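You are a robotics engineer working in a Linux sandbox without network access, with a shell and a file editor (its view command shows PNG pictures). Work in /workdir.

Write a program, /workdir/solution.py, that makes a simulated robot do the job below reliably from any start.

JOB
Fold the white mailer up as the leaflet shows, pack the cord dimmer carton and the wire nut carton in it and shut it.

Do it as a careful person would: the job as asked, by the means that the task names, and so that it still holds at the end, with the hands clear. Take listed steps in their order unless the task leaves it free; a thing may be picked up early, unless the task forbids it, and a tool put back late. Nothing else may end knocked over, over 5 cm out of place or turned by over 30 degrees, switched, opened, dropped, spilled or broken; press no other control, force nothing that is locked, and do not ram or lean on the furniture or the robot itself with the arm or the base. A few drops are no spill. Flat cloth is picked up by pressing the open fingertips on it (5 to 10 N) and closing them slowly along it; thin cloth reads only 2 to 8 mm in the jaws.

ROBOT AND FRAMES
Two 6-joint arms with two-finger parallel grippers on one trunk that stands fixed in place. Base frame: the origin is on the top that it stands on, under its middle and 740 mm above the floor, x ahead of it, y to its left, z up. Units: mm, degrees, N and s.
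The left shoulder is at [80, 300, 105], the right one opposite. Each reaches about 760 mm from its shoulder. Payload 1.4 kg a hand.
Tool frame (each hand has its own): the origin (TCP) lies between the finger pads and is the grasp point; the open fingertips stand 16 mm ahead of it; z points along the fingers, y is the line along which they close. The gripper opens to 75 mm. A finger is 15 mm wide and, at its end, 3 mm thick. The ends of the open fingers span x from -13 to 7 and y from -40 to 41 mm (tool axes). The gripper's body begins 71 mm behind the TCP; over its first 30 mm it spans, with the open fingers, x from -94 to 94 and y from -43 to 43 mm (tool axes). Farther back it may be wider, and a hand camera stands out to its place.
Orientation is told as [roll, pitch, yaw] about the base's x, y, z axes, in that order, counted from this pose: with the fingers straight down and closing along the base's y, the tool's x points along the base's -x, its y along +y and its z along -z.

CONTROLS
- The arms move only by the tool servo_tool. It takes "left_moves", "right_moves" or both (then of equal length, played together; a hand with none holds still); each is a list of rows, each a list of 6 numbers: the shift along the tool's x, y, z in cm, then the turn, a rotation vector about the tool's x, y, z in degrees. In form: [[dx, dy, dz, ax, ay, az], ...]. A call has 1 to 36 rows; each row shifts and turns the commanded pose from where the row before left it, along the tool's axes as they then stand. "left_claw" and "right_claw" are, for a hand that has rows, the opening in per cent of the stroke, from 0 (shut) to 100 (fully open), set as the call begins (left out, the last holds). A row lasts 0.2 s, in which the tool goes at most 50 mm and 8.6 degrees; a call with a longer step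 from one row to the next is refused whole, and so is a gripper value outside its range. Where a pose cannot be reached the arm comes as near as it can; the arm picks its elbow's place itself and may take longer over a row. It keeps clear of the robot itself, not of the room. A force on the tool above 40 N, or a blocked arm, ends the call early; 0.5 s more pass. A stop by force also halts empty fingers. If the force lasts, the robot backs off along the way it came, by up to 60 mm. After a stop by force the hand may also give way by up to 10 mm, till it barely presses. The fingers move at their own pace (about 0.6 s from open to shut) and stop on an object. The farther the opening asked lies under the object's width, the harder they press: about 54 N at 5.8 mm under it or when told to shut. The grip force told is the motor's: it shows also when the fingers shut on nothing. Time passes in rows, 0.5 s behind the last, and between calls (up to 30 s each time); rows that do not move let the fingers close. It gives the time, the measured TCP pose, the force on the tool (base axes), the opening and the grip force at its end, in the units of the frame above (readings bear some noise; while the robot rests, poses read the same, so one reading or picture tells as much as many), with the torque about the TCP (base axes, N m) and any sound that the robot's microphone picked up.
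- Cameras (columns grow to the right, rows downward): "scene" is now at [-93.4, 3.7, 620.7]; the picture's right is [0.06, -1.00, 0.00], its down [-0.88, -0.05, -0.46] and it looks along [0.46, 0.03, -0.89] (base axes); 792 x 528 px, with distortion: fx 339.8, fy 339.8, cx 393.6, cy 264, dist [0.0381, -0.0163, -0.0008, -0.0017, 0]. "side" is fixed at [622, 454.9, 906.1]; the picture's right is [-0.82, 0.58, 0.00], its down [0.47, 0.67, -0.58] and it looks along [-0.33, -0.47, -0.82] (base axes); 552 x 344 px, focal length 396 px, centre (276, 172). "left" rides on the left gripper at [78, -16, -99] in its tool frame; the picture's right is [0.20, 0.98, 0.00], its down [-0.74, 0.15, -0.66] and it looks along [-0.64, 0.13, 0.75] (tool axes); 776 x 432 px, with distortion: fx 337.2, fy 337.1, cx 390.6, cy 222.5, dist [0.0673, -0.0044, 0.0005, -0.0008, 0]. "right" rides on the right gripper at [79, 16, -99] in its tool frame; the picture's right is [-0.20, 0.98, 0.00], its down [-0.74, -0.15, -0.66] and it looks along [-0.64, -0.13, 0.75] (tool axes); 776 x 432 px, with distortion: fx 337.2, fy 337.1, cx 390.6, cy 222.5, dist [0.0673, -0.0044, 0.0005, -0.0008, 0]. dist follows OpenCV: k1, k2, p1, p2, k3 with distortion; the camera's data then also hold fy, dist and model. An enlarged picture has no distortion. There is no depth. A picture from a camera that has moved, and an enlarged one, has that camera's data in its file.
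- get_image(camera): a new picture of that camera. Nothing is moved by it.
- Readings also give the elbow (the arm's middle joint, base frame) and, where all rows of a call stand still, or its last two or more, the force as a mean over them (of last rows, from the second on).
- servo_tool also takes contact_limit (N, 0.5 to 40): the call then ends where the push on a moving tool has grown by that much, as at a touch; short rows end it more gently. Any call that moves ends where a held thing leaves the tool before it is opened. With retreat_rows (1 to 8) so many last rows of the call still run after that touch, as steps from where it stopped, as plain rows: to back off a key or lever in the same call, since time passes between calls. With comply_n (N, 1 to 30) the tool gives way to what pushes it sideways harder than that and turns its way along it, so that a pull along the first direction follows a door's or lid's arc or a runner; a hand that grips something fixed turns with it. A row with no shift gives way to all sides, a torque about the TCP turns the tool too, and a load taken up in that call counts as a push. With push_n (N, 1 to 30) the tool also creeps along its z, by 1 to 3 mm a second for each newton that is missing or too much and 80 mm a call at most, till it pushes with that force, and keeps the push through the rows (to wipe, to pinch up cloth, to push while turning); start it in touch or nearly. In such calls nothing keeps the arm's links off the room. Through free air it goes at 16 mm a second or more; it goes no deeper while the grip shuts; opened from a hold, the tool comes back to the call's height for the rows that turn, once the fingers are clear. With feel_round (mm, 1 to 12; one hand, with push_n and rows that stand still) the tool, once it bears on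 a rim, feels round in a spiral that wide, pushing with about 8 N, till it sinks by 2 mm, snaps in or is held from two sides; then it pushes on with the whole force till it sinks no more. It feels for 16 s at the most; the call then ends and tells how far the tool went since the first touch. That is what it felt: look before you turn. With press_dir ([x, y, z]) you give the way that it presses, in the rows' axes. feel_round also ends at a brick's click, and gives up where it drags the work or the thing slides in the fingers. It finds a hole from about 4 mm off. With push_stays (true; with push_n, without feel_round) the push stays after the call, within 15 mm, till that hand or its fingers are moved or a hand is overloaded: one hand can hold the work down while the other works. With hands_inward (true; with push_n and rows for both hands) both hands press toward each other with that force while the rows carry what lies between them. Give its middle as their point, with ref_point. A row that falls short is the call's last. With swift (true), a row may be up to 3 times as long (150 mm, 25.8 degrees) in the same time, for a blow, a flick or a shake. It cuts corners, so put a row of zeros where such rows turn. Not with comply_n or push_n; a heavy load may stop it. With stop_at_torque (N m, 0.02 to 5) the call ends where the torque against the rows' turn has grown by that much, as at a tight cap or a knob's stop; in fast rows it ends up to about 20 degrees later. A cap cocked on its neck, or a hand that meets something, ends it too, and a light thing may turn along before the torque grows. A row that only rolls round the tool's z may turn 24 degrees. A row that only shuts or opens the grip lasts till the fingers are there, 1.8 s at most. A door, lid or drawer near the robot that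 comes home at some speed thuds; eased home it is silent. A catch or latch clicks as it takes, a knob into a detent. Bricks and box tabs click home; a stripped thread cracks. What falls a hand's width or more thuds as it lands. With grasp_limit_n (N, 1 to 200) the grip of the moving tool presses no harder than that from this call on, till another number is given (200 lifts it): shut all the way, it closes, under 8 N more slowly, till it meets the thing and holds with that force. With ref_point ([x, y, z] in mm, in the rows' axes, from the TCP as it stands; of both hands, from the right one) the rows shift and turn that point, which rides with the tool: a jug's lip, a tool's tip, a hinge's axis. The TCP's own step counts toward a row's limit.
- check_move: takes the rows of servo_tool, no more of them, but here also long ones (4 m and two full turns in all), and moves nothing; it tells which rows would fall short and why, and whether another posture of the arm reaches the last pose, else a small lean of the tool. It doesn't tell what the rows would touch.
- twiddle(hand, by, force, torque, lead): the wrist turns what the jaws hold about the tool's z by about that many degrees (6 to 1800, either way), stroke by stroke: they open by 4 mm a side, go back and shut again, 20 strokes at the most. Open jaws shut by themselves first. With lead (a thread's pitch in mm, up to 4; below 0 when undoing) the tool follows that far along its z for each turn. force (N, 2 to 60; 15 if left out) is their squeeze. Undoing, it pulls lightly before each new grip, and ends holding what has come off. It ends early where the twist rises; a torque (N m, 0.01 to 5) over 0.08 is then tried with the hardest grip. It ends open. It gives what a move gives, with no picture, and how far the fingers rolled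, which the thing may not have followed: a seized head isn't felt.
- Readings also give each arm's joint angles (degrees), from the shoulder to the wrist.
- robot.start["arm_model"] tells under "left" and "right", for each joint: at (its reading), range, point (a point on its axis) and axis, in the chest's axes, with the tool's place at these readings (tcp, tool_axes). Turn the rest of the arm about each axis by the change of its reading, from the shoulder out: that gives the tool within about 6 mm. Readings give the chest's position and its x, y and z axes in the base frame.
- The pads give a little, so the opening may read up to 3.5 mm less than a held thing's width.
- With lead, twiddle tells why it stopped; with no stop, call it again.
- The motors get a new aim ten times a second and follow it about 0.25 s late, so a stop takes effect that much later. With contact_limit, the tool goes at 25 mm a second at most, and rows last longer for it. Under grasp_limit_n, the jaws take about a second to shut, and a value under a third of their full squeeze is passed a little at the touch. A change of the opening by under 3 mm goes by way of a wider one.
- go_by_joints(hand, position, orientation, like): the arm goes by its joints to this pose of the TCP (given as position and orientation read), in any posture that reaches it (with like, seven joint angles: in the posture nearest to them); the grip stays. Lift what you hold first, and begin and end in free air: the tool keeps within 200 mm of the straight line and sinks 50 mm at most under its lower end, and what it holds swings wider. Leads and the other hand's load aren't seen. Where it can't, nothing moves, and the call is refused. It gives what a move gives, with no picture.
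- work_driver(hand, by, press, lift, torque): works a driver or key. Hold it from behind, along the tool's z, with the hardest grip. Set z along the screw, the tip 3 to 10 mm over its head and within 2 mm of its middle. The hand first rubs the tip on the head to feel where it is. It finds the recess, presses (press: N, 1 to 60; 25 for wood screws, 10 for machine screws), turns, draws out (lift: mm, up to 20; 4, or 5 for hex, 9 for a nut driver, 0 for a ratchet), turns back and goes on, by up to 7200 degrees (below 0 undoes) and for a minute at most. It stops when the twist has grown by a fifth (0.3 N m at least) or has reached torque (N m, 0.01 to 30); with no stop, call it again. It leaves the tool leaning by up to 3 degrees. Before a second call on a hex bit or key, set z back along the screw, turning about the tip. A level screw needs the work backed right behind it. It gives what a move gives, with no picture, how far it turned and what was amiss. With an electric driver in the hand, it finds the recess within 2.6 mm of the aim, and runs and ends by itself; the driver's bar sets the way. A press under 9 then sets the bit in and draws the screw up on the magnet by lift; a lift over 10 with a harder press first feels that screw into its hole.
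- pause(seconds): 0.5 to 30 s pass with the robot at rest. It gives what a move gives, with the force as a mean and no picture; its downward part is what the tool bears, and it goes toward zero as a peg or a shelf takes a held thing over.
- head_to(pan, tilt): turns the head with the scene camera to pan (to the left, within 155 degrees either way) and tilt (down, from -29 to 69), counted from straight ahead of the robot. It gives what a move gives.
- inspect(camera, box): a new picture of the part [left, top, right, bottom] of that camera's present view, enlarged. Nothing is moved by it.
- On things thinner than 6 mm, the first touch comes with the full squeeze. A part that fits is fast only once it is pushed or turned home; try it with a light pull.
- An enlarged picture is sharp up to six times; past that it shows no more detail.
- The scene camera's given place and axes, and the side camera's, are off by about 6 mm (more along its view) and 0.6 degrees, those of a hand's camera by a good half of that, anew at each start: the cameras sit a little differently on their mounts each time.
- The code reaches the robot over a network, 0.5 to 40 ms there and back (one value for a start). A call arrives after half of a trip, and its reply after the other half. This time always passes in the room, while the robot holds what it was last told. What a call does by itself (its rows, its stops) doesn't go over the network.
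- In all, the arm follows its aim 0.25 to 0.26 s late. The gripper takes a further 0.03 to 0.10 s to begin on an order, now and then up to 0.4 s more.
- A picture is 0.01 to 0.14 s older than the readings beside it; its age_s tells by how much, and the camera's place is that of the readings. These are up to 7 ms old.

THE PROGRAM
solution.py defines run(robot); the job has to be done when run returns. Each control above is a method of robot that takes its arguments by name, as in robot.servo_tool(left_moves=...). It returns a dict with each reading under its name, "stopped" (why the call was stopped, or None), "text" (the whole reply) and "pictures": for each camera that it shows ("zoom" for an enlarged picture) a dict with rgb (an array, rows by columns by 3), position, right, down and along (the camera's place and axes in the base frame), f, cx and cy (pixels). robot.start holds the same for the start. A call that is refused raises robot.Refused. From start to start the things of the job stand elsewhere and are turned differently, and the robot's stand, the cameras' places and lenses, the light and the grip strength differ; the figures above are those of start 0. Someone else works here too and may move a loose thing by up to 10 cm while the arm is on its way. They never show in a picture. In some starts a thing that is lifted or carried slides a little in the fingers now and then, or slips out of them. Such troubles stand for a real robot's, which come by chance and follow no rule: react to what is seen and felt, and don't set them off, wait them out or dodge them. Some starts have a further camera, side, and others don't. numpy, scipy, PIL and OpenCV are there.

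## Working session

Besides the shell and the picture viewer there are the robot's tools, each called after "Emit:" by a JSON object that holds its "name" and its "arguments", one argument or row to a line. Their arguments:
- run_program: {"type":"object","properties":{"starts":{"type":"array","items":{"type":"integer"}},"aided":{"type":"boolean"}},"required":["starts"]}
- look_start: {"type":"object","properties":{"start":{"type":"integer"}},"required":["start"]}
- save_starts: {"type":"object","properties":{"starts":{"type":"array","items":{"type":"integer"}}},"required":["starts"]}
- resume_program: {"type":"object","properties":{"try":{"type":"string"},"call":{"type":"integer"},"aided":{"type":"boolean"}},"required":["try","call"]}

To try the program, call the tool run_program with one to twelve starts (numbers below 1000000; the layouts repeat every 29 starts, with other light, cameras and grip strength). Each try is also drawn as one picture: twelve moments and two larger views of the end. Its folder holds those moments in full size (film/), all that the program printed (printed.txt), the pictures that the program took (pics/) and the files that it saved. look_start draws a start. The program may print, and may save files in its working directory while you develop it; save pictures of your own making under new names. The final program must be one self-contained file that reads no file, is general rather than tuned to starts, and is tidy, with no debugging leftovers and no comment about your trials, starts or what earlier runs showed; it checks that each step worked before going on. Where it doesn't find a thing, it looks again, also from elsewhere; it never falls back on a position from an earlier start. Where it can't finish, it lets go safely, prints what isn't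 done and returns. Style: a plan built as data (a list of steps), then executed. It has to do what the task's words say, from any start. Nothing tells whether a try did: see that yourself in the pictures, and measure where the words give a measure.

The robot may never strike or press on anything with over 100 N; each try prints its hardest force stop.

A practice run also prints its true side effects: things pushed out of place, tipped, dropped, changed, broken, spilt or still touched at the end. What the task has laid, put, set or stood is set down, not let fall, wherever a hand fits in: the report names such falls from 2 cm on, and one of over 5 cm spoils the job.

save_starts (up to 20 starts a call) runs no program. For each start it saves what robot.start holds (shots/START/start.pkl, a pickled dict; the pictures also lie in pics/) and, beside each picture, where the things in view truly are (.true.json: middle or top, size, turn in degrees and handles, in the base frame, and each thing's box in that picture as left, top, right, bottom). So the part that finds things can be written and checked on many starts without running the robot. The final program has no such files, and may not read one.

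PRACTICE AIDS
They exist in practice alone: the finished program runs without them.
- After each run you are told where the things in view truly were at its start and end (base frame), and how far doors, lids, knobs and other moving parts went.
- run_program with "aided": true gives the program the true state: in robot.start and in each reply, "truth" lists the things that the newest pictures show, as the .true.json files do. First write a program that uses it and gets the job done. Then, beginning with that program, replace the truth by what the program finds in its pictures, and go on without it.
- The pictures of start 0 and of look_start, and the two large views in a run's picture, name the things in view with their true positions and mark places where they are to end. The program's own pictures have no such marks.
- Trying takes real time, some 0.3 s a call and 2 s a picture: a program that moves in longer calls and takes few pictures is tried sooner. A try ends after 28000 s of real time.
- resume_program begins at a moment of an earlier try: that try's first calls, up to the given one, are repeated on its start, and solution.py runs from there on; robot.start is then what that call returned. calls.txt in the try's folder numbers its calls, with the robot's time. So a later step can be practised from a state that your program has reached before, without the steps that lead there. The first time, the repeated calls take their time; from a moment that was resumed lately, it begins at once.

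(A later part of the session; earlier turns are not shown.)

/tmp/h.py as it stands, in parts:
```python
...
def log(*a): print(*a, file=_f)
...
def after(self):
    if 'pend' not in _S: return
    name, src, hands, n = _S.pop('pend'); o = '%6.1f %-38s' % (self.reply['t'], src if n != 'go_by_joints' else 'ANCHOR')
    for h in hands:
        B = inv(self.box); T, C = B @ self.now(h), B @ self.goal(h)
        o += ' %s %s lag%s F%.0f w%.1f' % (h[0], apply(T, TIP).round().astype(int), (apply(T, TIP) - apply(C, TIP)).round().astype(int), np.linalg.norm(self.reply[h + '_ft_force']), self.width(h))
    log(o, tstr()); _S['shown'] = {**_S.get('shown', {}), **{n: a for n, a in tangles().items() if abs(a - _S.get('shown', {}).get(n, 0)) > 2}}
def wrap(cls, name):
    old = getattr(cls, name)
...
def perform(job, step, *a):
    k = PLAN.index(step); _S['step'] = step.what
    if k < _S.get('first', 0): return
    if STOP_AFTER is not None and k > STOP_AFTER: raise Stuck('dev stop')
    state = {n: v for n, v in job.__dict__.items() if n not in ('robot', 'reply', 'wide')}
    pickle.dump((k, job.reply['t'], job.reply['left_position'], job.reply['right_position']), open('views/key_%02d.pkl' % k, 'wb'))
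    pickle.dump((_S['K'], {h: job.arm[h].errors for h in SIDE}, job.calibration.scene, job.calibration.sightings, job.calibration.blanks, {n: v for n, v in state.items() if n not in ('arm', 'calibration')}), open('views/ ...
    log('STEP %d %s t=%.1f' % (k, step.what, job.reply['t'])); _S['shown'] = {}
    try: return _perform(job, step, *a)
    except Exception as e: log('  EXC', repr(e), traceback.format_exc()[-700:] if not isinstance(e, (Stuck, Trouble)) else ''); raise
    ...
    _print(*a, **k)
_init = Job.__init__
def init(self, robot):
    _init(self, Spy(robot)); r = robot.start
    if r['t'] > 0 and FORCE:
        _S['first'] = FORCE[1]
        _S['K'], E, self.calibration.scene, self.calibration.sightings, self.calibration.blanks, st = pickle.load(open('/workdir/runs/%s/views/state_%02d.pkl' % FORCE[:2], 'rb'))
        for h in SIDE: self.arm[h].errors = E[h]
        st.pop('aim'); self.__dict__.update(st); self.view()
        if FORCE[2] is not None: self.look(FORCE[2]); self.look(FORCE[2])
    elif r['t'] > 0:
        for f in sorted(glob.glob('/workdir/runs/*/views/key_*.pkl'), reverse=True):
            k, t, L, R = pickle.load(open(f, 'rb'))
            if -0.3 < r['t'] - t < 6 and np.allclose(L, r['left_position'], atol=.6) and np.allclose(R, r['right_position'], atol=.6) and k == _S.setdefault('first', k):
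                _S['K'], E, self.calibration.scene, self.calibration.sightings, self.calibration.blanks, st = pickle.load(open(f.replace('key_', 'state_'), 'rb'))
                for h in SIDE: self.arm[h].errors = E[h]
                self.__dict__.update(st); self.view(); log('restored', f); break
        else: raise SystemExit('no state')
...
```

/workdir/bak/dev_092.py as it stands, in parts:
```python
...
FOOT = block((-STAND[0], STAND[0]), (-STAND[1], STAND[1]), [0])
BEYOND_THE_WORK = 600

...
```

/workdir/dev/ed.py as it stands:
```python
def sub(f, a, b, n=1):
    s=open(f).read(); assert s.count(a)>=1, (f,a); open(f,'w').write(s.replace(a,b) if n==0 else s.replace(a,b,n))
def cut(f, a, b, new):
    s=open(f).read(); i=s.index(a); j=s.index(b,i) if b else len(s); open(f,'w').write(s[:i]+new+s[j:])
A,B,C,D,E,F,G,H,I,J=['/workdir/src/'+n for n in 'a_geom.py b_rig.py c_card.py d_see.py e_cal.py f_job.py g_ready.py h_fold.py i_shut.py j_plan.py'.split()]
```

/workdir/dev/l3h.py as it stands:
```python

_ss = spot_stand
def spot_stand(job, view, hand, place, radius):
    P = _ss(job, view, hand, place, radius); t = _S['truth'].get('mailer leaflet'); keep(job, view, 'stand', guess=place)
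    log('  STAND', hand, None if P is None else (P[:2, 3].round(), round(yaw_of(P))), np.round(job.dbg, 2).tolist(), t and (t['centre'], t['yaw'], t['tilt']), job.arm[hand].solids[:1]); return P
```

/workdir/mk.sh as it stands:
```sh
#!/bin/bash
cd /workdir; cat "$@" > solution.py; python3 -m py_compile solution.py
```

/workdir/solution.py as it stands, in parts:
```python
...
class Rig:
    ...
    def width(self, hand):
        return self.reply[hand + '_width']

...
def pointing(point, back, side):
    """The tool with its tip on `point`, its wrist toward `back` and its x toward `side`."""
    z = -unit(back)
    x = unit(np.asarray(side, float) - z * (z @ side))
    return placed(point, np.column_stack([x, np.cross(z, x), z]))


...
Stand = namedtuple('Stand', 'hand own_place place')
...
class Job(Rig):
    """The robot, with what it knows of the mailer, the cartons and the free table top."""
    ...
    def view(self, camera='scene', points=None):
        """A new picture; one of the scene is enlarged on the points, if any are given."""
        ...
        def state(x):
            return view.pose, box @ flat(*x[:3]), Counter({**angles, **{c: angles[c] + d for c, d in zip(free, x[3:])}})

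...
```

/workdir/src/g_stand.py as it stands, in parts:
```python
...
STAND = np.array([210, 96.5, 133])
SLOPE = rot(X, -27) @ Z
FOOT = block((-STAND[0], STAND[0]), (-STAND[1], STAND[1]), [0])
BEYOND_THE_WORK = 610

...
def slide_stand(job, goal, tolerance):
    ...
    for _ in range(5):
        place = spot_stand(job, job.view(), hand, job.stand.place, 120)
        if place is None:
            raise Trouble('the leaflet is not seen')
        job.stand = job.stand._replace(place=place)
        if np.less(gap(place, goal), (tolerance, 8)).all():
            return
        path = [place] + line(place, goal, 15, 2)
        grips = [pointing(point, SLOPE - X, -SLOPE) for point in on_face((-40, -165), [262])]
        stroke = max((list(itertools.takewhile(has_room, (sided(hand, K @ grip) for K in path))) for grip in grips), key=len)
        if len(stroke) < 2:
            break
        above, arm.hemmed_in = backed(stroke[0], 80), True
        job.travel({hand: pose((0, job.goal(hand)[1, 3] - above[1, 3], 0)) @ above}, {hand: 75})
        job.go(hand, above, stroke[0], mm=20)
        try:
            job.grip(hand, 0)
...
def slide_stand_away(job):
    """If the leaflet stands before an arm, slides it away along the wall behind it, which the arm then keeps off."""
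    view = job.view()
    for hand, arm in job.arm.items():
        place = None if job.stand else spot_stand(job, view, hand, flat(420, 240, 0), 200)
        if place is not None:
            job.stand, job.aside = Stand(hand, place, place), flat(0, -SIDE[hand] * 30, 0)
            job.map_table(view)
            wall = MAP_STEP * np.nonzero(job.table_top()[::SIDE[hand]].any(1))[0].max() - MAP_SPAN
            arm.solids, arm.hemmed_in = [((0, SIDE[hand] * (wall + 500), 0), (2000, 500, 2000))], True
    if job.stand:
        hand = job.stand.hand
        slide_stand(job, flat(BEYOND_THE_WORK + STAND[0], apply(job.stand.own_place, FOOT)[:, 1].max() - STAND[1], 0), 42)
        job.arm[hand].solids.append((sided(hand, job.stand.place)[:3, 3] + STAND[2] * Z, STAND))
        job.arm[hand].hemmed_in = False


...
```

Emit:
{"name": "run_program", "arguments": {
  "starts": [3,32,61],
  "aided": true
}}

```text
start 3: the program crashed; ended at 28 s after 20 calls; force stops 0; side effects: none; picture: runs/093_start3/film.png
truly, at the start (base frame, mm): white mailer middle [398.0, -248.0, 2.0], turned -4.0 degrees; cord dimmer carton middle [732.0, -126.0, 9.0], turned -37.0 degrees; white mailer inside top [398.0, -244.0, 3.0], turned -4.0 degrees; wire nut carton middle [155.0, -43.0, 9.0], turned 110.0 degrees; white mailer front wall middle [393.0, -330.0, 2.0], turned to 0.0 degrees (shut 90.0, open 0.0); mailer leaflet middle [431.0, 191.0, 133.0], turned 13.0 degrees; white mailer right front ear middle [500.0, -336.0, 2.0], turned to -0.0 degrees (shut 90.0, open 0.0); white mailer left front ear middle [286.0, -322.0, 2.0], turned to -0.0 degrees (shut 90.0, open 0.0); white mailer right outer wall middle [518.0, -255.0, 2.0], turned to -0.0 degrees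 (shut 90.0, open 0.0); white mailer back wall middle [404.0, -165.0, 2.0], turned to -0.0 degrees (shut 90.0, open 0.0); white mailer left outer wall middle [278.0, -240.0, 2.0], turned to -0.0 degrees (shut 90.0, open 0.0); white mailer right wall top middle [553.0, -258.0, 2.0], turned to -0.0 degrees (shut 90.0, open 0.0); white mailer left wall top middle [244.0, -238.0, 2.0], turned to -0.0 degrees (shut 90.0, open 0.0); white mailer right back ear middle [511.0, -173.0, 2.0], turned to 0.0 degrees (shut 90.0, open 0.0); white mailer left back ear middle [296.0, -159.0, 2.0], turned to 0.0 degrees (shut 90.0, open 0.0); white mailer right inner wall middle [587.0, -260.0, 2.0], turned to -0.0 degrees (shut 90.0, open 0.0)
truly, at the end (base frame, mm): white mailer middle [398.0, -248.0, 2.0], turned -4.0 degrees; cord dimmer carton middle [732.0, -126.0, 9.0], turned -37.0 degrees; white mailer inside top [398.0, -244.0, 3.0], turned -4.0 degrees; wire nut carton middle [155.0, -43.0, 9.0], turned 110.0 degrees; white mailer front wall middle [393.0, -330.0, 2.0], turned to 0.0 degrees (shut 90.0, open 0.0); white mailer right front ear middle [500.0, -336.0, 2.0], turned to -0.0 degrees (shut 90.0, open 0.0); white mailer left front ear middle [286.0, -322.0, 2.0], turned to -0.0 degrees (shut 90.0, open 0.0); white mailer right outer wall middle [518.0, -255.0, 2.0], turned to -0.0 degrees (shut 90.0, open 0.0); white mailer back wall middle [404.0, -165.0, 2.0], turned to -0.0 degrees (shut 90.0, open 0.0); white mailer left outer wall middle [278.0, -240.0, 2.0], turned to -0.0 degrees (shut 90.0, open 0.0); white mailer right wall top middle [553.0, -258.0, 2.0], turned to -0.0 degrees (shut 90.0, open 0.0); white mailer left wall top middle [244.0, -238.0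, 2.0], turned to -0.0 degrees (shut 90.0, open 0.0); white mailer right back ear middle [511.0, -173.0, 2.0], turned to 0.0 degrees (shut 90.0, open 0.0); white mailer left back ear middle [296.0, -159.0, 2.0], turned to 0.0 degrees (shut 90.0, open 0.0); white mailer right inner wall middle [587.0, -260.0, 2.0], turned to -0.0 degrees (shut 90.0, open 0.0); white mailer left inner wall middle [210.0, -235.0, 2.0], turned to -0.0 degrees (shut 90.0, open 0.0)
truly, parts that move: white mailer front wall turns from 90 (shut) to 0 (open) degrees: 0 at the start, 0 to 0 on the way, 0 at the end; white mailer right front ear turns from 90 (shut) to 0 (open) degrees: -0 at the start, -0 to -0 on the way, -0 at the end; white mailer left front ear turns from 90 (shut) to 0 (open) degrees: -0 at the start, -0 to -0 on the way, -0 at the end; white mailer right outer wall turns from 90 (shut) to 0 (open) degrees: -0 at the start, -0 to -0 on the way, -0 at the end; white mailer back wall turns from 90 (shut) to 0 (open) degrees: -0 at the start, -0 to -0 on the way, -0 at the end; white mailer left outer wall turns from 90 (shut) to 0 (open) degrees: -0 at the start, -0 to -0 on the way, -0 at the end; white mailer right wall top turns from 90 (shut) to 0 (open) degrees: -0 at the start, -0 to -0 on the way, -0 at the end; white mailer left wall top turns from 90 (shut) to 0 (open) degrees: -0 at the start, -0 to -0 on the way, -0 at the end
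Traceback (most recent call last):
  File "solution.py", line 1889, in run
    perform(job, step)
    ~~~~~~~^^^^^^^^^^^
  File "solution.py", line 1986, in perform
    pickle.dump((_S['K'], {h: job.arm[h].errors for h in SIDE}, job.calibration.scene, job.calibration.sightings, job.calibration.blanks, {n: v for n, v in state.items() if n not in ('arm', 'calibration')}), open('views/state_%02d.pkl' % k, 'wb'))
    ~~~~~~~~~~~^^^^^^^^^^^^^^^^^^^^^^^^^^^^^^^^^^^^^^^^^^^^^^^^^^^^^^^^^^^^^^^^^^^^^^^^^^^^^^^^^^^^^^^^^^^^^^^^^^^^^^^^^^^^^^^^^^^^^^^^^^^^^^^^^^^^^^^^^^^^^^^^^^^^^^^^^^^^^^^^^^^^^^^^^^^^^^^^^^^^^^^^^^^^^^^^^^^^^^^^^^^^^^^^^^^^^^^^^^^^^^^^^^^^^^^^
_pickle.PicklingError: Can't pickle <class '<run_path>.Stand'>: import of module '<run_path>' failed

start 32: the program ran to its end; ended at 101 s after 85 calls; force stops 0; side effects: none; picture: runs/093_start32/film.png
truly, at the start (base frame, mm): white mailer middle [398.0, -248.0, 2.0], turned -4.0 degrees; cord dimmer carton middle [732.0, -126.0, 9.0], turned -37.0 degrees; white mailer inside top [398.0, -244.0, 3.0], turned -4.0 degrees; wire nut carton middle [155.0, -43.0, 9.0], turned 110.0 degrees; white mailer front wall middle [393.0, -330.0, 2.0], turned to 0.0 degrees (shut 90.0, open 0.0); mailer leaflet middle [431.0, 191.0, 133.0], turned 13.0 degrees; white mailer right front ear middle [500.0, -336.0, 2.0], turned to -0.0 degrees (shut 90.0, open 0.0); white mailer left front ear middle [286.0, -322.0, 2.0], turned to -0.0 degrees (shut 90.0, open 0.0); white mailer right outer wall middle [518.0, -255.0, 2.0], turned to -0.0 degrees (shut 90.0, open 0.0); white mailer back wall middle [404.0, -165.0, 2.0], turned to -0.0 degrees (shut 90.0, open 0.0); white mailer left outer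 wall middle [278.0, -240.0, 2.0], turned to -0.0 degrees (shut 90.0, open 0.0); white mailer right wall top middle [553.0, -258.0, 2.0], turned to -0.0 degrees (shut 90.0, open 0.0); white mailer left wall top middle [244.0, -238.0, 2.0], turned to -0.0 degrees (shut 90.0, open 0.0); white mailer right back ear middle [511.0, -173.0, 2.0], turned to 0.0 degrees (shut 90.0, open 0.0); white mailer left back ear middle [296.0, -159.0, 2.0], turned to 0.0 degrees (shut 90.0, open 0.0); white mailer right inner wall middle [587.0, -260.0, 2.0], turned to -0.0 degrees (shut 90.0, open 0.0)
truly, at the end (base frame, mm): white mailer middle [398.0, -248.0, 2.0], turned -4.0 degrees; cord dimmer carton middle [732.0, -126.0, 9.0], turned -37.0 degrees; white mailer inside top [398.0, -244.0, 3.0], turned -4.0 degrees; wire nut carton middle [155.0, -43.0, 9.0], turned 110.0 degrees; white mailer left front ear middle [286.0, -322.0, 2.0], turned to -0.0 degrees (shut 90.0, open 0.0); white mailer left outer wall middle [278.0, -240.0, 2.0], turned to -0.0 degrees (shut 90.0, open 0.0); white mailer left wall top middle [244.0, -238.0, 2.0], turned to -0.0 degrees (shut 90.0, open 0.0); white mailer left inner wall middle [210.0, -235.0, 2.0], turned to -0.0 degrees (shut 90.0, open 0.0); white mailer front wall middle [393.0, -330.0, 2.0], turned to 0.0 degrees (shut 90.0, open 0.0); white mailer left back ear middle [296.0, -159.0, 2.0], turned to 0.0 degrees (shut 90.0, open 0.0); white mailer back wall middle [404.0, -165.0, 2.0], turned to -0.0 degrees (shut 90.0, open 0.0); mailer leaflet middle [806.0, 172.0, 133.0], turned 1.0 degrees; white mailer left lid wing middle [309.0, -77.0, 2.0], turned to 0.0 degrees (shut 90.0, open 0.0); white mailer right front ear middle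 [500.0, -336.0, 2.0], turned to -0.0 degrees (shut 90.0, open 0.0); white mailer right outer wall middle [518.0, -255.0, 2.0], turned to -0.0 degrees (shut 90.0, open 0.0); white mailer lid middle [409.0, -84.0, 2.0], turned to -0.0 degrees (shut 90.0, open 0.0)
truly, parts that move: white mailer front wall turns from 90 (shut) to 0 (open) degrees: 0 at the start, 0 to 0 on the way, 0 at the end; white mailer right front ear turns from 90 (shut) to 0 (open) degrees: -0 at the start, -0 to -0 on the way, -0 at the end; white mailer left front ear turns from 90 (shut) to 0 (open) degrees: -0 at the start, -0 to -0 on the way, -0 at the end; white mailer right outer wall turns from 90 (shut) to 0 (open) degrees: -0 at the start, -0 to -0 on the way, -0 at the end; white mailer back wall turns from 90 (shut) to 0 (open) degrees: -0 at the start, -0 to -0 on the way, -0 at the end; white mailer left outer wall turns from 90 (shut) to 0 (open) degrees: -0 at the start, -0 to -0 on the way, -0 at the end; white mailer right wall top turns from 90 (shut) to 0 (open) degrees: -0 at the start, -0 to -0 on the way, -0 at the end; white mailer left wall top turns from 90 (shut) to 0 (open) degrees: -0 at the start, -0 to -0 on the way, -0 at the end
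slide the leaflet out of the way: the leaflet cannot be slid to its place; trying again
slide the leaflet out of the way: an arm fell short of its pose; trying again
slide the leaflet out of the way: an arm fell short of its pose; trying again
slide the leaflet out of the way: an arm fell short of its pose; trying again
Stopped: an arm fell short of its pose.
Not done: slide the leaflet out of the way; check the arms against the cameras; survey the table; make room by the cord dimmer carton; make room by the wire nut carton; draw the blank between the hands; check the arms at the place of work; break the crease of the front wall; raise the front wall and the back wall; turn the box round; stand the front wall upright; fold the left back ear in; fold the left front ear in; fold the right back ear in; fold the right front ear in; roll the left side wall in; roll the right side wall in; pack the cord dimmer carton; pack the wire nut carton; crease the wings of the lid; fold the left wing square; fold the right wing square; fold the flap; shut the lid; press the lid home; push the box off the place of the leaflet; put the leaflet back.

start 61: the program crashed; ended at 28 s after 20 calls; force stops 0; side effects: none; picture: runs/093_start61/film.png
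truly, at the start (base frame, mm): white mailer middle [398.0, -248.0, 2.0], turned -4.0 degrees; cord dimmer carton middle [732.0, -126.0, 9.0], turned -37.0 degrees; white mailer inside top [398.0, -244.0, 3.0], turned -4.0 degrees; wire nut carton middle [155.0, -43.0, 9.0], turned 110.0 degrees; white mailer front wall middle [393.0, -330.0, 2.0], turned to 0.0 degrees (shut 90.0, open 0.0); mailer leaflet middle [431.0, 191.0, 133.0], turned 13.0 degrees; white mailer right front ear middle [500.0, -336.0, 2.0], turned to -0.0 degrees (shut 90.0, open 0.0); white mailer left front ear middle [286.0, -322.0, 2.0], turned to -0.0 degrees (shut 90.0, open 0.0); white mailer right outer wall middle [518.0, -255.0, 2.0], turned to -0.0 degrees (shut 90.0, open 0.0); white mailer back wall middle [404.0, -165.0, 2.0], turned to -0.0 degrees (shut 90.0, open 0.0); white mailer left outer wall middle [278.0, -240.0, 2.0], turned to -0.0 degrees (shut 90.0, open 0.0); white mailer right wall top middle [553.0, -258.0, 2.0], turned to -0.0 degrees (shut 90.0, open 0.0); white mailer left wall top middle [244.0, -238.0, 2.0], turned to -0.0 degrees (shut 90.0, open 0.0); white mailer right back ear middle [511.0, -173.0, 2.0], turned to 0.0 degrees (shut 90.0, open 0.0); white mailer left back ear middle [296.0, -159.0, 2.0], turned to 0.0 degrees (shut 90.0, open 0.0); white mailer right inner wall middle [587.0, -260.0, 2.0], turned to -0.0 degrees (shut 90.0, open 0.0)
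truly, at the end (base frame, mm): white mailer middle [398.0, -248.0, 2.0], turned -4.0 degrees; cord dimmer carton middle [732.0, -126.0, 9.0], turned -37.0 degrees; white mailer inside top [398.0, -244.0, 3.0], turned -4.0 degrees; wire nut carton middle [155.0, -43.0, 9.0], turned 110.0 degrees; white mailer front wall middle [393.0, -330.0, 2.0], turned to 0.0 degrees (shut 90.0, open 0.0); white mailer right front ear middle [500.0, -336.0, 2.0], turned to -0.0 degrees (shut 90.0, open 0.0); white mailer left front ear middle [286.0, -322.0, 2.0], turned to -0.0 degrees (shut 90.0, open 0.0); white mailer right outer wall middle [518.0, -255.0, 2.0], turned to -0.0 degrees (shut 90.0, open 0.0); white mailer back wall middle [404.0, -165.0, 2.0], turned to -0.0 degrees (shut 90.0, open 0.0); white mailer left outer wall middle [278.0, -240.0, 2.0], turned to -0.0 degrees (shut 90.0, open 0.0); white mailer right wall top middle [553.0, -258.0, 2.0], turned to -0.0 degrees (shut 90.0, open 0.0); white mailer left wall top middle [244.0, -238.0, 2.0], turned to -0.0 degrees (shut 90.0, open 0.0); white mailer right back ear middle [511.0, -173.0, 2.0], turned to 0.0 degrees (shut 90.0, open 0.0); white mailer left back ear middle [296.0, -159.0, 2.0], turned to 0.0 degrees (shut 90.0, open 0.0); white mailer right inner wall middle [587.0, -260.0, 2.0], turned to -0.0 degrees (shut 90.0, open 0.0); white mailer left inner wall middle [210.0, -235.0, 2.0], turned to -0.0 degrees (shut 90.0, open 0.0)
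truly, parts that move: white mailer front wall turns from 90 (shut) to 0 (open) degrees: 0 at the start, 0 to 0 on the way, 0 at the end; white mailer right front ear turns from 90 (shut) to 0 (open) degrees: -0 at the start, -0 to -0 on the way, -0 at the end; white mailer left front ear turns from 90 (shut) to 0 (open) degrees: -0 at the start, -0 to -0 on the way, -0 at the end; white mailer right outer wall turns from 90 (shut) to 0 (open) degrees: -0 at the start, -0 to -0 on the way, -0 at the end; white mailer back wall turns from 90 (shut) to 0 (open) degrees: -0 at the start, -0 to -0 on the way, -0 at the end; white mailer left outer wall turns from 90 (shut) to 0 (open) degrees: -0 at the start, -0 to -0 on the way, -0 at the end; white mailer right wall top turns from 90 (shut) to 0 (open) degrees: -0 at the start, -0 to -0 on the way, -0 at the end; white mailer left wall top turns from 90 (shut) to 0 (open) degrees: -0 at the start, -0 to -0 on the way, -0 at the end
Traceback (most recent call last):
  File "solution.py", line 1889, in run
    perform(job, step)
    ~~~~~~~^^^^^^^^^^^
  File "solution.py", line 1986, in perform
    pickle.dump((_S['K'], {h: job.arm[h].errors for h in SIDE}, job.calibration.scene, job.calibration.sightings, job.calibration.blanks, {n: v for n, v in state.items() if n not in ('arm', 'calibration')}), open('views/state_%02d.pkl' % k, 'wb'))
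    ~~~~~~~~~~~^^^^^^^^^^^^^^^^^^^^^^^^^^^^^^^^^^^^^^^^^^^^^^^^^^^^^^^^^^^^^^^^^^^^^^^^^^^^^^^^^^^^^^^^^^^^^^^^^^^^^^^^^^^^^^^^^^^^^^^^^^^^^^^^^^^^^^^^^^^^^^^^^^^^^^^^^^^^^^^^^^^^^^^^^^^^^^^^^^^^^^^^^^^^^^^^^^^^^^^^^^^^^^^^^^^^^^^^^^^^^^^^^^^^^^^^
_pickle.PicklingError: Can't pickle <class '<run_path>.Stand'>: import of module '<run_path>' failed
```

```bash
cd /workdir && for s in 3 32 61; do echo == $s; grep -E "STAND|MOVED|TEXT|stroke, |stroke\}" runs/093_start$s/log.txt | cut -c1-150 | sed 's/\[((0, np.int64//; s/M(398.*//' | head -22; done
```

```text
== 3
  STAND left (array([433., 189.]), 13) [0.8500000238418579, 1.0] ([431.0, 191.0, 133.0], 13.0, 0) []
  STAND left (array([424., 186.]), 13) [0.8100000023841858, 1.0] ([431.0, 191.0, 133.0], 13.0, 0) (950), 0), (2000, 500, 2000))]
   MOVED mailer leaflet [431.0, 191.0, 133.0] [431.0, 175.0, 136.0] 12.0 2
   MOVED mailer leaflet [431.0, 175.0, 136.0] [675.0, 207.0, 140.0] 4.0 4
  14.6 job.play({hand: stroke}, strict=True)  l [-507  174  228] lag[ 0 -6 -6] F1 w2.7 
  STAND left (array([674., 211.]), 3) [0.8299999833106995, 1.0] ([677.0, 214.0, 133.0], 4.0, 0) (950), 0), (2000, 500, 2000))]
  24.6 job.play({hand: stroke}, strict=True)  l [-516  166  233] lag[ 4 -6 -1] F4 w2.7 
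  STAND left (array([793., 210.]), -1) [0.7300000190734863, 0.9200000166893005] ([677.0, 214.0, 133.0], 4.0, 0) (950), 0), (2000, 500, 2
== 32
  STAND left (array([418., 183.]), 14) [0.8399999737739563, 1.0] ([431.0, 191.0, 133.0], 13.0, 0) []
  STAND left (array([418., 183.]), 14) [0.8399999737739563, 1.0] ([431.0, 191.0, 133.0], 13.0, 0) (940), 0), (2000, 500, 2000))]
   MOVED mailer leaflet [431.0, 191.0, 133.0] [432.0, 176.0, 138.0] 13.0 3
   MOVED mailer leaflet [432.0, 176.0, 138.0] [679.0, 203.0, 139.0] 4.0 3
  13.9 job.play({hand: stroke}, strict=True)  l [-503  177  229] lag[ 0 -6 -4] F4 w2.7 
  STAND left (array([670., 206.]), 4) [0.8500000238418579, 1.0] ([678.0, 211.0, 133.0], 4.0, 0) (940), 0), (2000, 500, 2000))]
  24.2 job.play({hand: stroke}, strict=True)  l [-513  172  228] lag[ 5 -8 -5] F3 w2.7 
  STAND left (array([782., 204.]), 0) [0.7699999809265137, 0.9200000166893005] ([678.0, 211.0, 133.0], 4.0, 0) (940), 0), (2000, 500, 20
  32.6 job.play({hand: stroke}, strict=True)  l [-501  175  234] lag[ 3 -6  0] F6 w2.7 
  STAND left (array([776., 187.]), 1) [0.7599999904632568, 0.9200000166893005] ([678.0, 211.0, 133.0], 4.0, 0) (940), 0), (2000, 500, 20
  41.8 job.play({hand: stroke}, strict=True)  l [-494  175  233] lag[ 4 -8  0] F4 w2.7 
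  STAND left (array([783., 182.]), 0) [0.75, 0.8500000238418579] ([678.0, 211.0, 133.0], 4.0, 0) (940), 0), (2000, 500, 2000))]
  50.4 job.play({hand: stroke}, strict=True)  l [-492  176  222] lag[  4 -12 -11] F1 w2.7 
  STAND left (array([784., 181.]), 1) [0.7900000214576721, 0.8600000143051147] ([678.0, 211.0, 133.0], 4.0, 0) (940), 0), (2000, 500, 20
   MOVED mailer leaflet [678.0, 211.0, 133.0] [798.0, 186.0, 133.0] 1.0 0
   MOVED mailer leaflet [798.0, 186.0, 133.0] [796.0, 168.0, 137.0] 2.0 2
   MOVED mailer leaflet [796.0, 168.0, 137.0] [799.0, 184.0, 139.0] 0.0 3
  63.8 job.play({hand: stroke}, strict=True)  l [-485  194  221] lag[  2 -13 -12] F4 w2.7 
  STAND left (array([784., 183.]), 1) [0.7400000095367432, 0.8700000047683716] ([803.0, 188.0, 133.0], 1.0, 0) (940), 0), (2000, 500, 20
   MOVED mailer leaflet [803.0, 188.0, 133.0] [800.0, 171.0, 137.0] 2.0 2
   MOVED mailer leaflet [800.0, 171.0, 137.0] [808.0, 190.0, 139.0] 0.0 3
  72.2 job.play({hand: stroke}, strict=True)  l [-492  197  217] lag[  2 -14 -16] F2 w2.7 
== 61
  STAND left (array([421., 192.]), 14) [0.8299999833106995, 1.0] ([431.0, 191.0, 133.0], 13.0, 0) []
  STAND left (array([421., 192.]), 14) [0.8299999833106995, 1.0] ([431.0, 191.0, 133.0], 13.0, 0) (955), 0), (2000, 500, 2000))]
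   MOVED mailer leaflet [432.0, 183.0, 136.0] [680.0, 209.0, 138.0] 4.0 3
  14.4 job.play({hand: stroke}, strict=True)  l [-506  181  232] lag[ 0 -4 -2] F1 w2.8 
  STAND left (array([665., 219.]), 4) [0.8399999737739563, 1.0] ([681.0, 217.0, 133.0], 3.0, 0) (955), 0), (2000, 500, 2000))]
  24.9 job.play({hand: stroke}, strict=True)  l [-518  171  228] lag[ 4 -8 -5] F2 w2.8 
  STAND left (array([785., 222.]), 0) [0.7699999809265137, 0.9200000166893005] ([681.0, 217.0, 133.0], 3.0, 0) (955), 0), (2000, 500, 20
```

```bash
cd /workdir && cat > /tmp/e5.py <<'E'
exec(open('/workdir/dev/ed.py').read())
S='/workdir/src/g_stand.py'; HH='/workdir/dev/h.py'
sub(S,"BEYOND_THE_WORK = 610","BEYOND_THE_WORK = 600")
sub(S,"- STAND[1], 0), 42)","- STAND[1], 0), 45)")
sub(S,"pointing(point, SLOPE - X, -SLOPE)","pointing(point + 12 * Y, SLOPE - X, -SLOPE)")
sub(HH,"    pickle.dump((k, job.reply['t']","    state['stand'] = job.stand and tuple(job.stand); state['sol'] = {h: (a.solids, a.hemmed_in) for h, a in job.arm.items()}\n    pickle.dump((k, job.reply['t']")
sub(HH,"st.pop('aim'); self.__dict__.update(st); self.view()","st.pop('aim'); self.__dict__.update(st); fix(self); self.view()")
sub(HH,"self.__dict__.update(st); self.view(); log('restored'","self.__dict__.update(st); fix(self); self.view(); log('restored'")
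sub(HH,"_init = Job.__init__","""def fix(job):
    job.stand = job.stand and Stand(*job.stand)
    for h, (s, m) in job.sol.items(): job.arm[h].solids, job.arm[h].hemmed_in = s, m
_init = Job.__init__""")
sub(HH,"self.width(h))\n","self.width(h))\n        if h == 'left' and self.reply['left_elbow'][1] > 365: o += ' ELBOW%d' % self.reply['left_elbow'][1]\n")
E
python3 /tmp/e5.py; sed -i 's/, job.arm\[hand\].solids\[:1\]); return P/); return P/' dev/l3h.py; ./mk.sh src/*.py dev/h.py dev/l3h.py; python3 -c "import ast;ast.parse(open('solution.py').read())"
```

```text
(no output)
```

Emit:
{"name": "run_program", "arguments": {
  "starts": [3,32,61],
  "aided": true
}}

```text
start 3: the program ran to its end; ended at 750 s after 421 calls; force stops 0; side effects: none; picture: runs/094_start3/film.png
truly, at the start (base frame, mm): white mailer middle [398.0, -248.0, 2.0], turned -4.0 degrees; cord dimmer carton middle [732.0, -126.0, 9.0], turned -37.0 degrees; white mailer inside top [398.0, -244.0, 3.0], turned -4.0 degrees; wire nut carton middle [155.0, -43.0, 9.0], turned 110.0 degrees; white mailer front wall middle [393.0, -330.0, 2.0], turned to 0.0 degrees (shut 90.0, open 0.0); mailer leaflet middle [431.0, 191.0, 133.0], turned 13.0 degrees; white mailer right front ear middle [500.0, -336.0, 2.0], turned to -0.0 degrees (shut 90.0, open 0.0); white mailer left front ear middle [286.0, -322.0, 2.0], turned to -0.0 degrees (shut 90.0, open 0.0); white mailer right outer wall middle [518.0, -255.0, 2.0], turned to -0.0 degrees (shut 90.0, open 0.0); white mailer back wall middle [404.0, -165.0, 2.0], turned to -0.0 degrees (shut 90.0, open 0.0); white mailer left outer wall middle [278.0, -240.0, 2.0], turned to -0.0 degrees (shut 90.0, open 0.0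); white mailer right wall top middle [553.0, -258.0, 2.0], turned to -0.0 degrees (shut 90.0, open 0.0); white mailer left wall top middle [244.0, -238.0, 2.0], turned to -0.0 degrees (shut 90.0, open 0.0); white mailer right back ear middle [511.0, -173.0, 2.0], turned to 0.0 degrees (shut 90.0, open 0.0); white mailer left back ear middle [296.0, -159.0, 2.0], turned to 0.0 degrees (shut 90.0, open 0.0); white mailer right inner wall middle [587.0, -260.0, 2.0], turned to -0.0 degrees (shut 90.0, open 0.0)
truly, at the end (base frame, mm): white mailer middle [286.0, -27.0, 2.0], turned -90.0 degrees; cord dimmer carton middle [550.0, -154.0, 9.0], turned -25.0 degrees; white mailer inside top [290.0, -27.0, 3.0], turned -90.0 degrees; wire nut carton middle [21.0, 117.0, 9.0], turned 150.0 degrees; white mailer right lid wing middle [346.0, -127.0, 114.0], turned to -1.0 degrees (shut 90.0, open 0.0); white mailer right wall top middle [286.0, -112.0, 64.0], turned to 92.0 degrees (shut 90.0, open 0.0); white mailer right outer wall middle [286.0, -116.0, 33.0], turned to 89.5 degrees (shut 90.0, open 0.0); white mailer right front ear middle [256.0, -113.0, 32.0], turned to 89.4 degrees (shut 90.0, open 0.0); white mailer right inner wall middle [286.0, -109.0, 34.0], turned to 87.3 degrees (shut 90.0, open 0.0); white mailer right back ear middle [317.0, -112.0, 33.0], turned to 89.4 degrees (shut 90.0, open 0.0); white mailer left lid wing middle [344.0, 73.0, 114.0], turned to 1.1 degrees (shut 90.0, open 0.0); white mailer left wall top middle [285.0, 58.0, 64.0], turned to 91.3 degrees (shut 90.0, open 0.0); white mailer left outer wall middle [285.0, 61.0, 33.0], turned to 89.5 degrees (shut 90.0, open 0.0); white mailer left front ear middle [256.0, 58.0, 32.0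], turned to 89.4 degrees (shut 90.0, open 0.0); white mailer left inner wall middle [286.0, 54.0, 34.0], turned to 88.0 degrees (shut 90.0, open 0.0); white mailer left back ear middle [316.0, 58.0, 33.0], turned to 89.4 degrees (shut 90.0, open 0.0)
truly, parts that move: white mailer front wall turns from 90 (shut) to 0 (open) degrees: 0 at the start, -25.9 to 154.4 on the way, 87.9 at the end; white mailer right front ear turns from 90 (shut) to 0 (open) degrees: -0 at the start, -50.5 to 148.8 on the way, 89.4 at the end; white mailer left front ear turns from 90 (shut) to 0 (open) degrees: -0 at the start, -50.5 to 149.1 on the way, 89.4 at the end; white mailer right outer wall turns from 90 (shut) to 0 (open) degrees: -0 at the start, -4.4 to 90.4 on the way, 89.5 at the end; white mailer back wall turns from 90 (shut) to 0 (open) degrees: -0 at the start, -0.2 to 138.3 on the way, 86.5 at the end; white mailer left outer wall turns from 90 (shut) to 0 (open) degrees: -0 at the start, -1.2 to 90.4 on the way, 89.5 at the end; white mailer right wall top turns from 90 (shut) to 0 (open) degrees: -0 at the start, -0.9 to 98.6 on the way, 92 at the end; white mailer left wall top turns from 90 (shut) to 0 (open) degrees: -0 at the start, -0.7 to 99 on the way, 91.3 at the end
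pack the cord dimmer carton: the cord dimmer carton is gone; trying again
pack the cord dimmer carton: the cord dimmer carton is not seen; trying again
pack the cord dimmer carton: the cord dimmer carton is not seen; trying again
pack the cord dimmer carton: the cord dimmer carton is not seen; trying again
Stopped: the cord dimmer carton is not seen.
Not done: pack the cord dimmer carton; pack the wire nut carton; crease the wings of the lid; fold the left wing square; fold the right wing square; fold the flap; shut the lid; press the lid home; push the box off the place of the leaflet; put the leaflet back.

start 32: the program ran to its end; ended at 753 s after 429 calls; force stops 0; side effects: none; picture: runs/094_start32/film.png
truly, at the start (base frame, mm): white mailer middle [398.0, -248.0, 2.0], turned -4.0 degrees; cord dimmer carton middle [732.0, -126.0, 9.0], turned -37.0 degrees; white mailer inside top [398.0, -244.0, 3.0], turned -4.0 degrees; wire nut carton middle [155.0, -43.0, 9.0], turned 110.0 degrees; white mailer front wall middle [393.0, -330.0, 2.0], turned to 0.0 degrees (shut 90.0, open 0.0); mailer leaflet middle [431.0, 191.0, 133.0], turned 13.0 degrees; white mailer right front ear middle [500.0, -336.0, 2.0], turned to -0.0 degrees (shut 90.0, open 0.0); white mailer left front ear middle [286.0, -322.0, 2.0], turned to -0.0 degrees (shut 90.0, open 0.0); white mailer right outer wall middle [518.0, -255.0, 2.0], turned to -0.0 degrees (shut 90.0, open 0.0); white mailer back wall middle [404.0, -165.0, 2.0], turned to -0.0 degrees (shut 90.0, open 0.0); white mailer left outer wall middle [278.0, -240.0, 2.0], turned to -0.0 degrees (shut 90.0, open 0.0); white mailer right wall top middle [553.0, -258.0, 2.0], turned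 to -0.0 degrees (shut 90.0, open 0.0); white mailer left wall top middle [244.0, -238.0, 2.0], turned to -0.0 degrees (shut 90.0, open 0.0); white mailer right back ear middle [511.0, -173.0, 2.0], turned to 0.0 degrees (shut 90.0, open 0.0); white mailer left back ear middle [296.0, -159.0, 2.0], turned to 0.0 degrees (shut 90.0, open 0.0); white mailer right inner wall middle [587.0, -260.0, 2.0], turned to -0.0 degrees (shut 90.0, open 0.0)
truly, at the end (base frame, mm): white mailer middle [284.0, -23.0, 2.0], turned -92.0 degrees; cord dimmer carton middle [586.0, -144.0, 9.0], turned -30.0 degrees; white mailer inside top [288.0, -23.0, 3.0], turned -92.0 degrees; wire nut carton middle [20.0, 123.0, 9.0], turned 151.0 degrees; white mailer right lid wing middle [342.0, -125.0, 114.0], turned to -1.1 degrees (shut 90.0, open 0.0); white mailer right wall top middle [281.0, -108.0, 65.0], turned to 90.6 degrees (shut 90.0, open 0.0); white mailer right outer wall middle [281.0, -111.0, 33.0], turned to 89.5 degrees (shut 90.0, open 0.0); white mailer right front ear middle [251.0, -106.0, 32.0], turned to 89.4 degrees (shut 90.0, open 0.0); white mailer right inner wall middle [281.0, -104.0, 34.0], turned to 88.7 degrees (shut 90.0, open 0.0); white mailer right back ear middle [312.0, -109.0, 33.0], turned to 89.4 degrees (shut 90.0, open 0.0); white mailer left lid wing middle [350.0, 75.0, 114.0], turned to 1.4 degrees (shut 90.0, open 0.0); white mailer left wall top middle [288.0, 63.0, 64.0], turned to 91.8 degrees (shut 90.0, open 0.0); white mailer left outer wall middle [288.0, 66.0, 33.0], turned to 89.5 degrees (shut 90.0, open 0.0); white mailer left front ear middle [258.0, 64.0, 32.0], turned to 89.4 degrees (shut 90.0, open 0.0); white mailer left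 inner wall middle [288.0, 59.0, 34.0], turned to 87.6 degrees (shut 90.0, open 0.0); white mailer left back ear middle [319.0, 61.0, 33.0], turned to 89.4 degrees (shut 90.0, open 0.0)
truly, parts that move: white mailer front wall turns from 90 (shut) to 0 (open) degrees: 0 at the start, -24.8 to 153.9 on the way, 88.6 at the end; white mailer right front ear turns from 90 (shut) to 0 (open) degrees: -0 at the start, -48.7 to 148.3 on the way, 89.4 at the end; white mailer left front ear turns from 90 (shut) to 0 (open) degrees: -0 at the start, -48.7 to 148.9 on the way, 89.4 at the end; white mailer right outer wall turns from 90 (shut) to 0 (open) degrees: -0 at the start, -4.3 to 90.4 on the way, 89.5 at the end; white mailer back wall turns from 90 (shut) to 0 (open) degrees: -0 at the start, -0.2 to 138.3 on the way, 85.2 at the end; white mailer left outer wall turns from 90 (shut) to 0 (open) degrees: -0 at the start, -0.4 to 90.4 on the way, 89.5 at the end; white mailer right wall top turns from 90 (shut) to 0 (open) degrees: -0 at the start, -0.7 to 99.3 on the way, 90.6 at the end; white mailer left wall top turns from 90 (shut) to 0 (open) degrees: -0 at the start, -0.7 to 99.3 on the way, 91.8 at the end
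draw the blank between the hands: the blank does not follow the fingers; trying again
pack the cord dimmer carton: the cord dimmer carton is gone; trying again
pack the cord dimmer carton: the cord dimmer carton is gone; trying again
pack the cord dimmer carton: the cord dimmer carton is not seen; trying again
pack the cord dimmer carton: the cord dimmer carton is not seen; trying again
Stopped: the cord dimmer carton is not seen.
Not done: pack the cord dimmer carton; pack the wire nut carton; crease the wings of the lid; fold the left wing square; fold the right wing square; fold the flap; shut the lid; press the lid home; push the box off the place of the leaflet; put the leaflet back.

start 61: the program ran to its end; ended at 886 s after 505 calls; force stops 0; side effects: none; picture: runs/094_start61/film.png
truly, at the start (base frame, mm): white mailer middle [398.0, -248.0, 2.0], turned -4.0 degrees; cord dimmer carton middle [732.0, -126.0, 9.0], turned -37.0 degrees; white mailer inside top [398.0, -244.0, 3.0], turned -4.0 degrees; wire nut carton middle [155.0, -43.0, 9.0], turned 110.0 degrees; white mailer front wall middle [393.0, -330.0, 2.0], turned to 0.0 degrees (shut 90.0, open 0.0); mailer leaflet middle [431.0, 191.0, 133.0], turned 13.0 degrees; white mailer right front ear middle [500.0, -336.0, 2.0], turned to -0.0 degrees (shut 90.0, open 0.0); white mailer left front ear middle [286.0, -322.0, 2.0], turned to -0.0 degrees (shut 90.0, open 0.0); white mailer right outer wall middle [518.0, -255.0, 2.0], turned to -0.0 degrees (shut 90.0, open 0.0); white mailer back wall middle [404.0, -165.0, 2.0], turned to -0.0 degrees (shut 90.0, open 0.0); white mailer left outer wall middle [278.0, -240.0, 2.0], turned to -0.0 degrees (shut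 90.0, open 0.0); white mailer right wall top middle [553.0, -258.0, 2.0], turned to -0.0 degrees (shut 90.0, open 0.0); white mailer left wall top middle [244.0, -238.0, 2.0], turned to -0.0 degrees (shut 90.0, open 0.0); white mailer right back ear middle [511.0, -173.0, 2.0], turned to 0.0 degrees (shut 90.0, open 0.0); white mailer left back ear middle [296.0, -159.0, 2.0], turned to 0.0 degrees (shut 90.0, open 0.0); white mailer right inner wall middle [587.0, -260.0, 2.0], turned to -0.0 degrees (shut 90.0, open 0.0)
truly, at the end (base frame, mm): white mailer middle [287.0, -74.0, 2.0], turned -87.0 degrees; cord dimmer carton middle [283.0, -73.0, 12.0], turned 93.0 degrees; white mailer inside top [291.0, -74.0, 3.0], turned -87.0 degrees; wire nut carton middle [283.0, -74.0, 30.0], turned 92.0 degrees; white mailer right wall top middle [290.0, -159.0, 64.0], turned to 94.7 degrees (shut 90.0, open 0.0); white mailer right outer wall middle [291.0, -162.0, 33.0], turned to 89.6 degrees (shut 90.0, open 0.0); white mailer right front ear middle [260.0, -160.0, 33.0], turned to 89.4 degrees (shut 90.0, open 0.0); white mailer right lid wing middle [291.0, -150.0, 39.0], turned to 90.7 degrees (shut 90.0, open 0.0); white mailer right inner wall middle [290.0, -155.0, 33.0], turned to 84.6 degrees (shut 90.0, open 0.0); white mailer right back ear middle [319.0, -158.0, 31.0], turned to 89.5 degrees (shut 90.0, open 0.0); white mailer lid middle [287.0, -74.0, 62.0], turned to 91.4 degrees (shut 90.0, open 0.0); white mailer tuck flap middle [238.0, -76.0, 32.0], turned to 88.2 degrees (shut 90.0, open 0.0); white mailer front wall middle [233.0, -76.0, 33.0], turned to 86.9 degrees (shut 90.0, open 0.0); white mailer back wall middle [337.0, -72.0, 33.0],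 turned to 91.2 degrees (shut 90.0, open 0.0); white mailer left wall top middle [283.0, 11.0, 64.0], turned to 93.0 degrees (shut 90.0, open 0.0); white mailer left outer wall middle [283.0, 15.0, 33.0], turned to 89.6 degrees (shut 90.0, open 0.0)
truly, parts that move: white mailer front wall turns from 90 (shut) to 0 (open) degrees: 0 at the start, -23.8 to 155.7 on the way, 86.9 at the end; white mailer right front ear turns from 90 (shut) to 0 (open) degrees: -0 at the start, -55.2 to 148.6 on the way, 89.4 at the end; white mailer left front ear turns from 90 (shut) to 0 (open) degrees: -0 at the start, -55.2 to 148.7 on the way, 89.4 at the end; white mailer right outer wall turns from 90 (shut) to 0 (open) degrees: -0 at the start, -3.5 to 90.4 on the way, 89.6 at the end; white mailer back wall turns from 90 (shut) to 0 (open) degrees: -0 at the start, -0.2 to 138 on the way, 91.2 at the end; white mailer left outer wall turns from 90 (shut) to 0 (open) degrees: -0 at the start, -4.1 to 90.4 on the way, 89.6 at the end; white mailer right wall top turns from 90 (shut) to 0 (open) degrees: -0 at the start, -0.7 to 99.3 on the way, 94.7 at the end; white mailer left wall top turns from 90 (shut) to 0 (open) degrees: -0 at the start, -0.7 to 99.1 on the way, 93 at the end
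draw the blank between the hands: the blank does not follow the fingers; trying again
put the leaflet back: the leaflet cannot be slid to its place; trying again
put the leaflet back: the leaflet cannot be slid to its place; trying again
put the leaflet back: the leaflet cannot be slid to its place; trying again
put the leaflet back: the leaflet cannot be slid to its place; trying again
Stopped: the leaflet cannot be slid to its place.
Not done: put the leaflet back.
```

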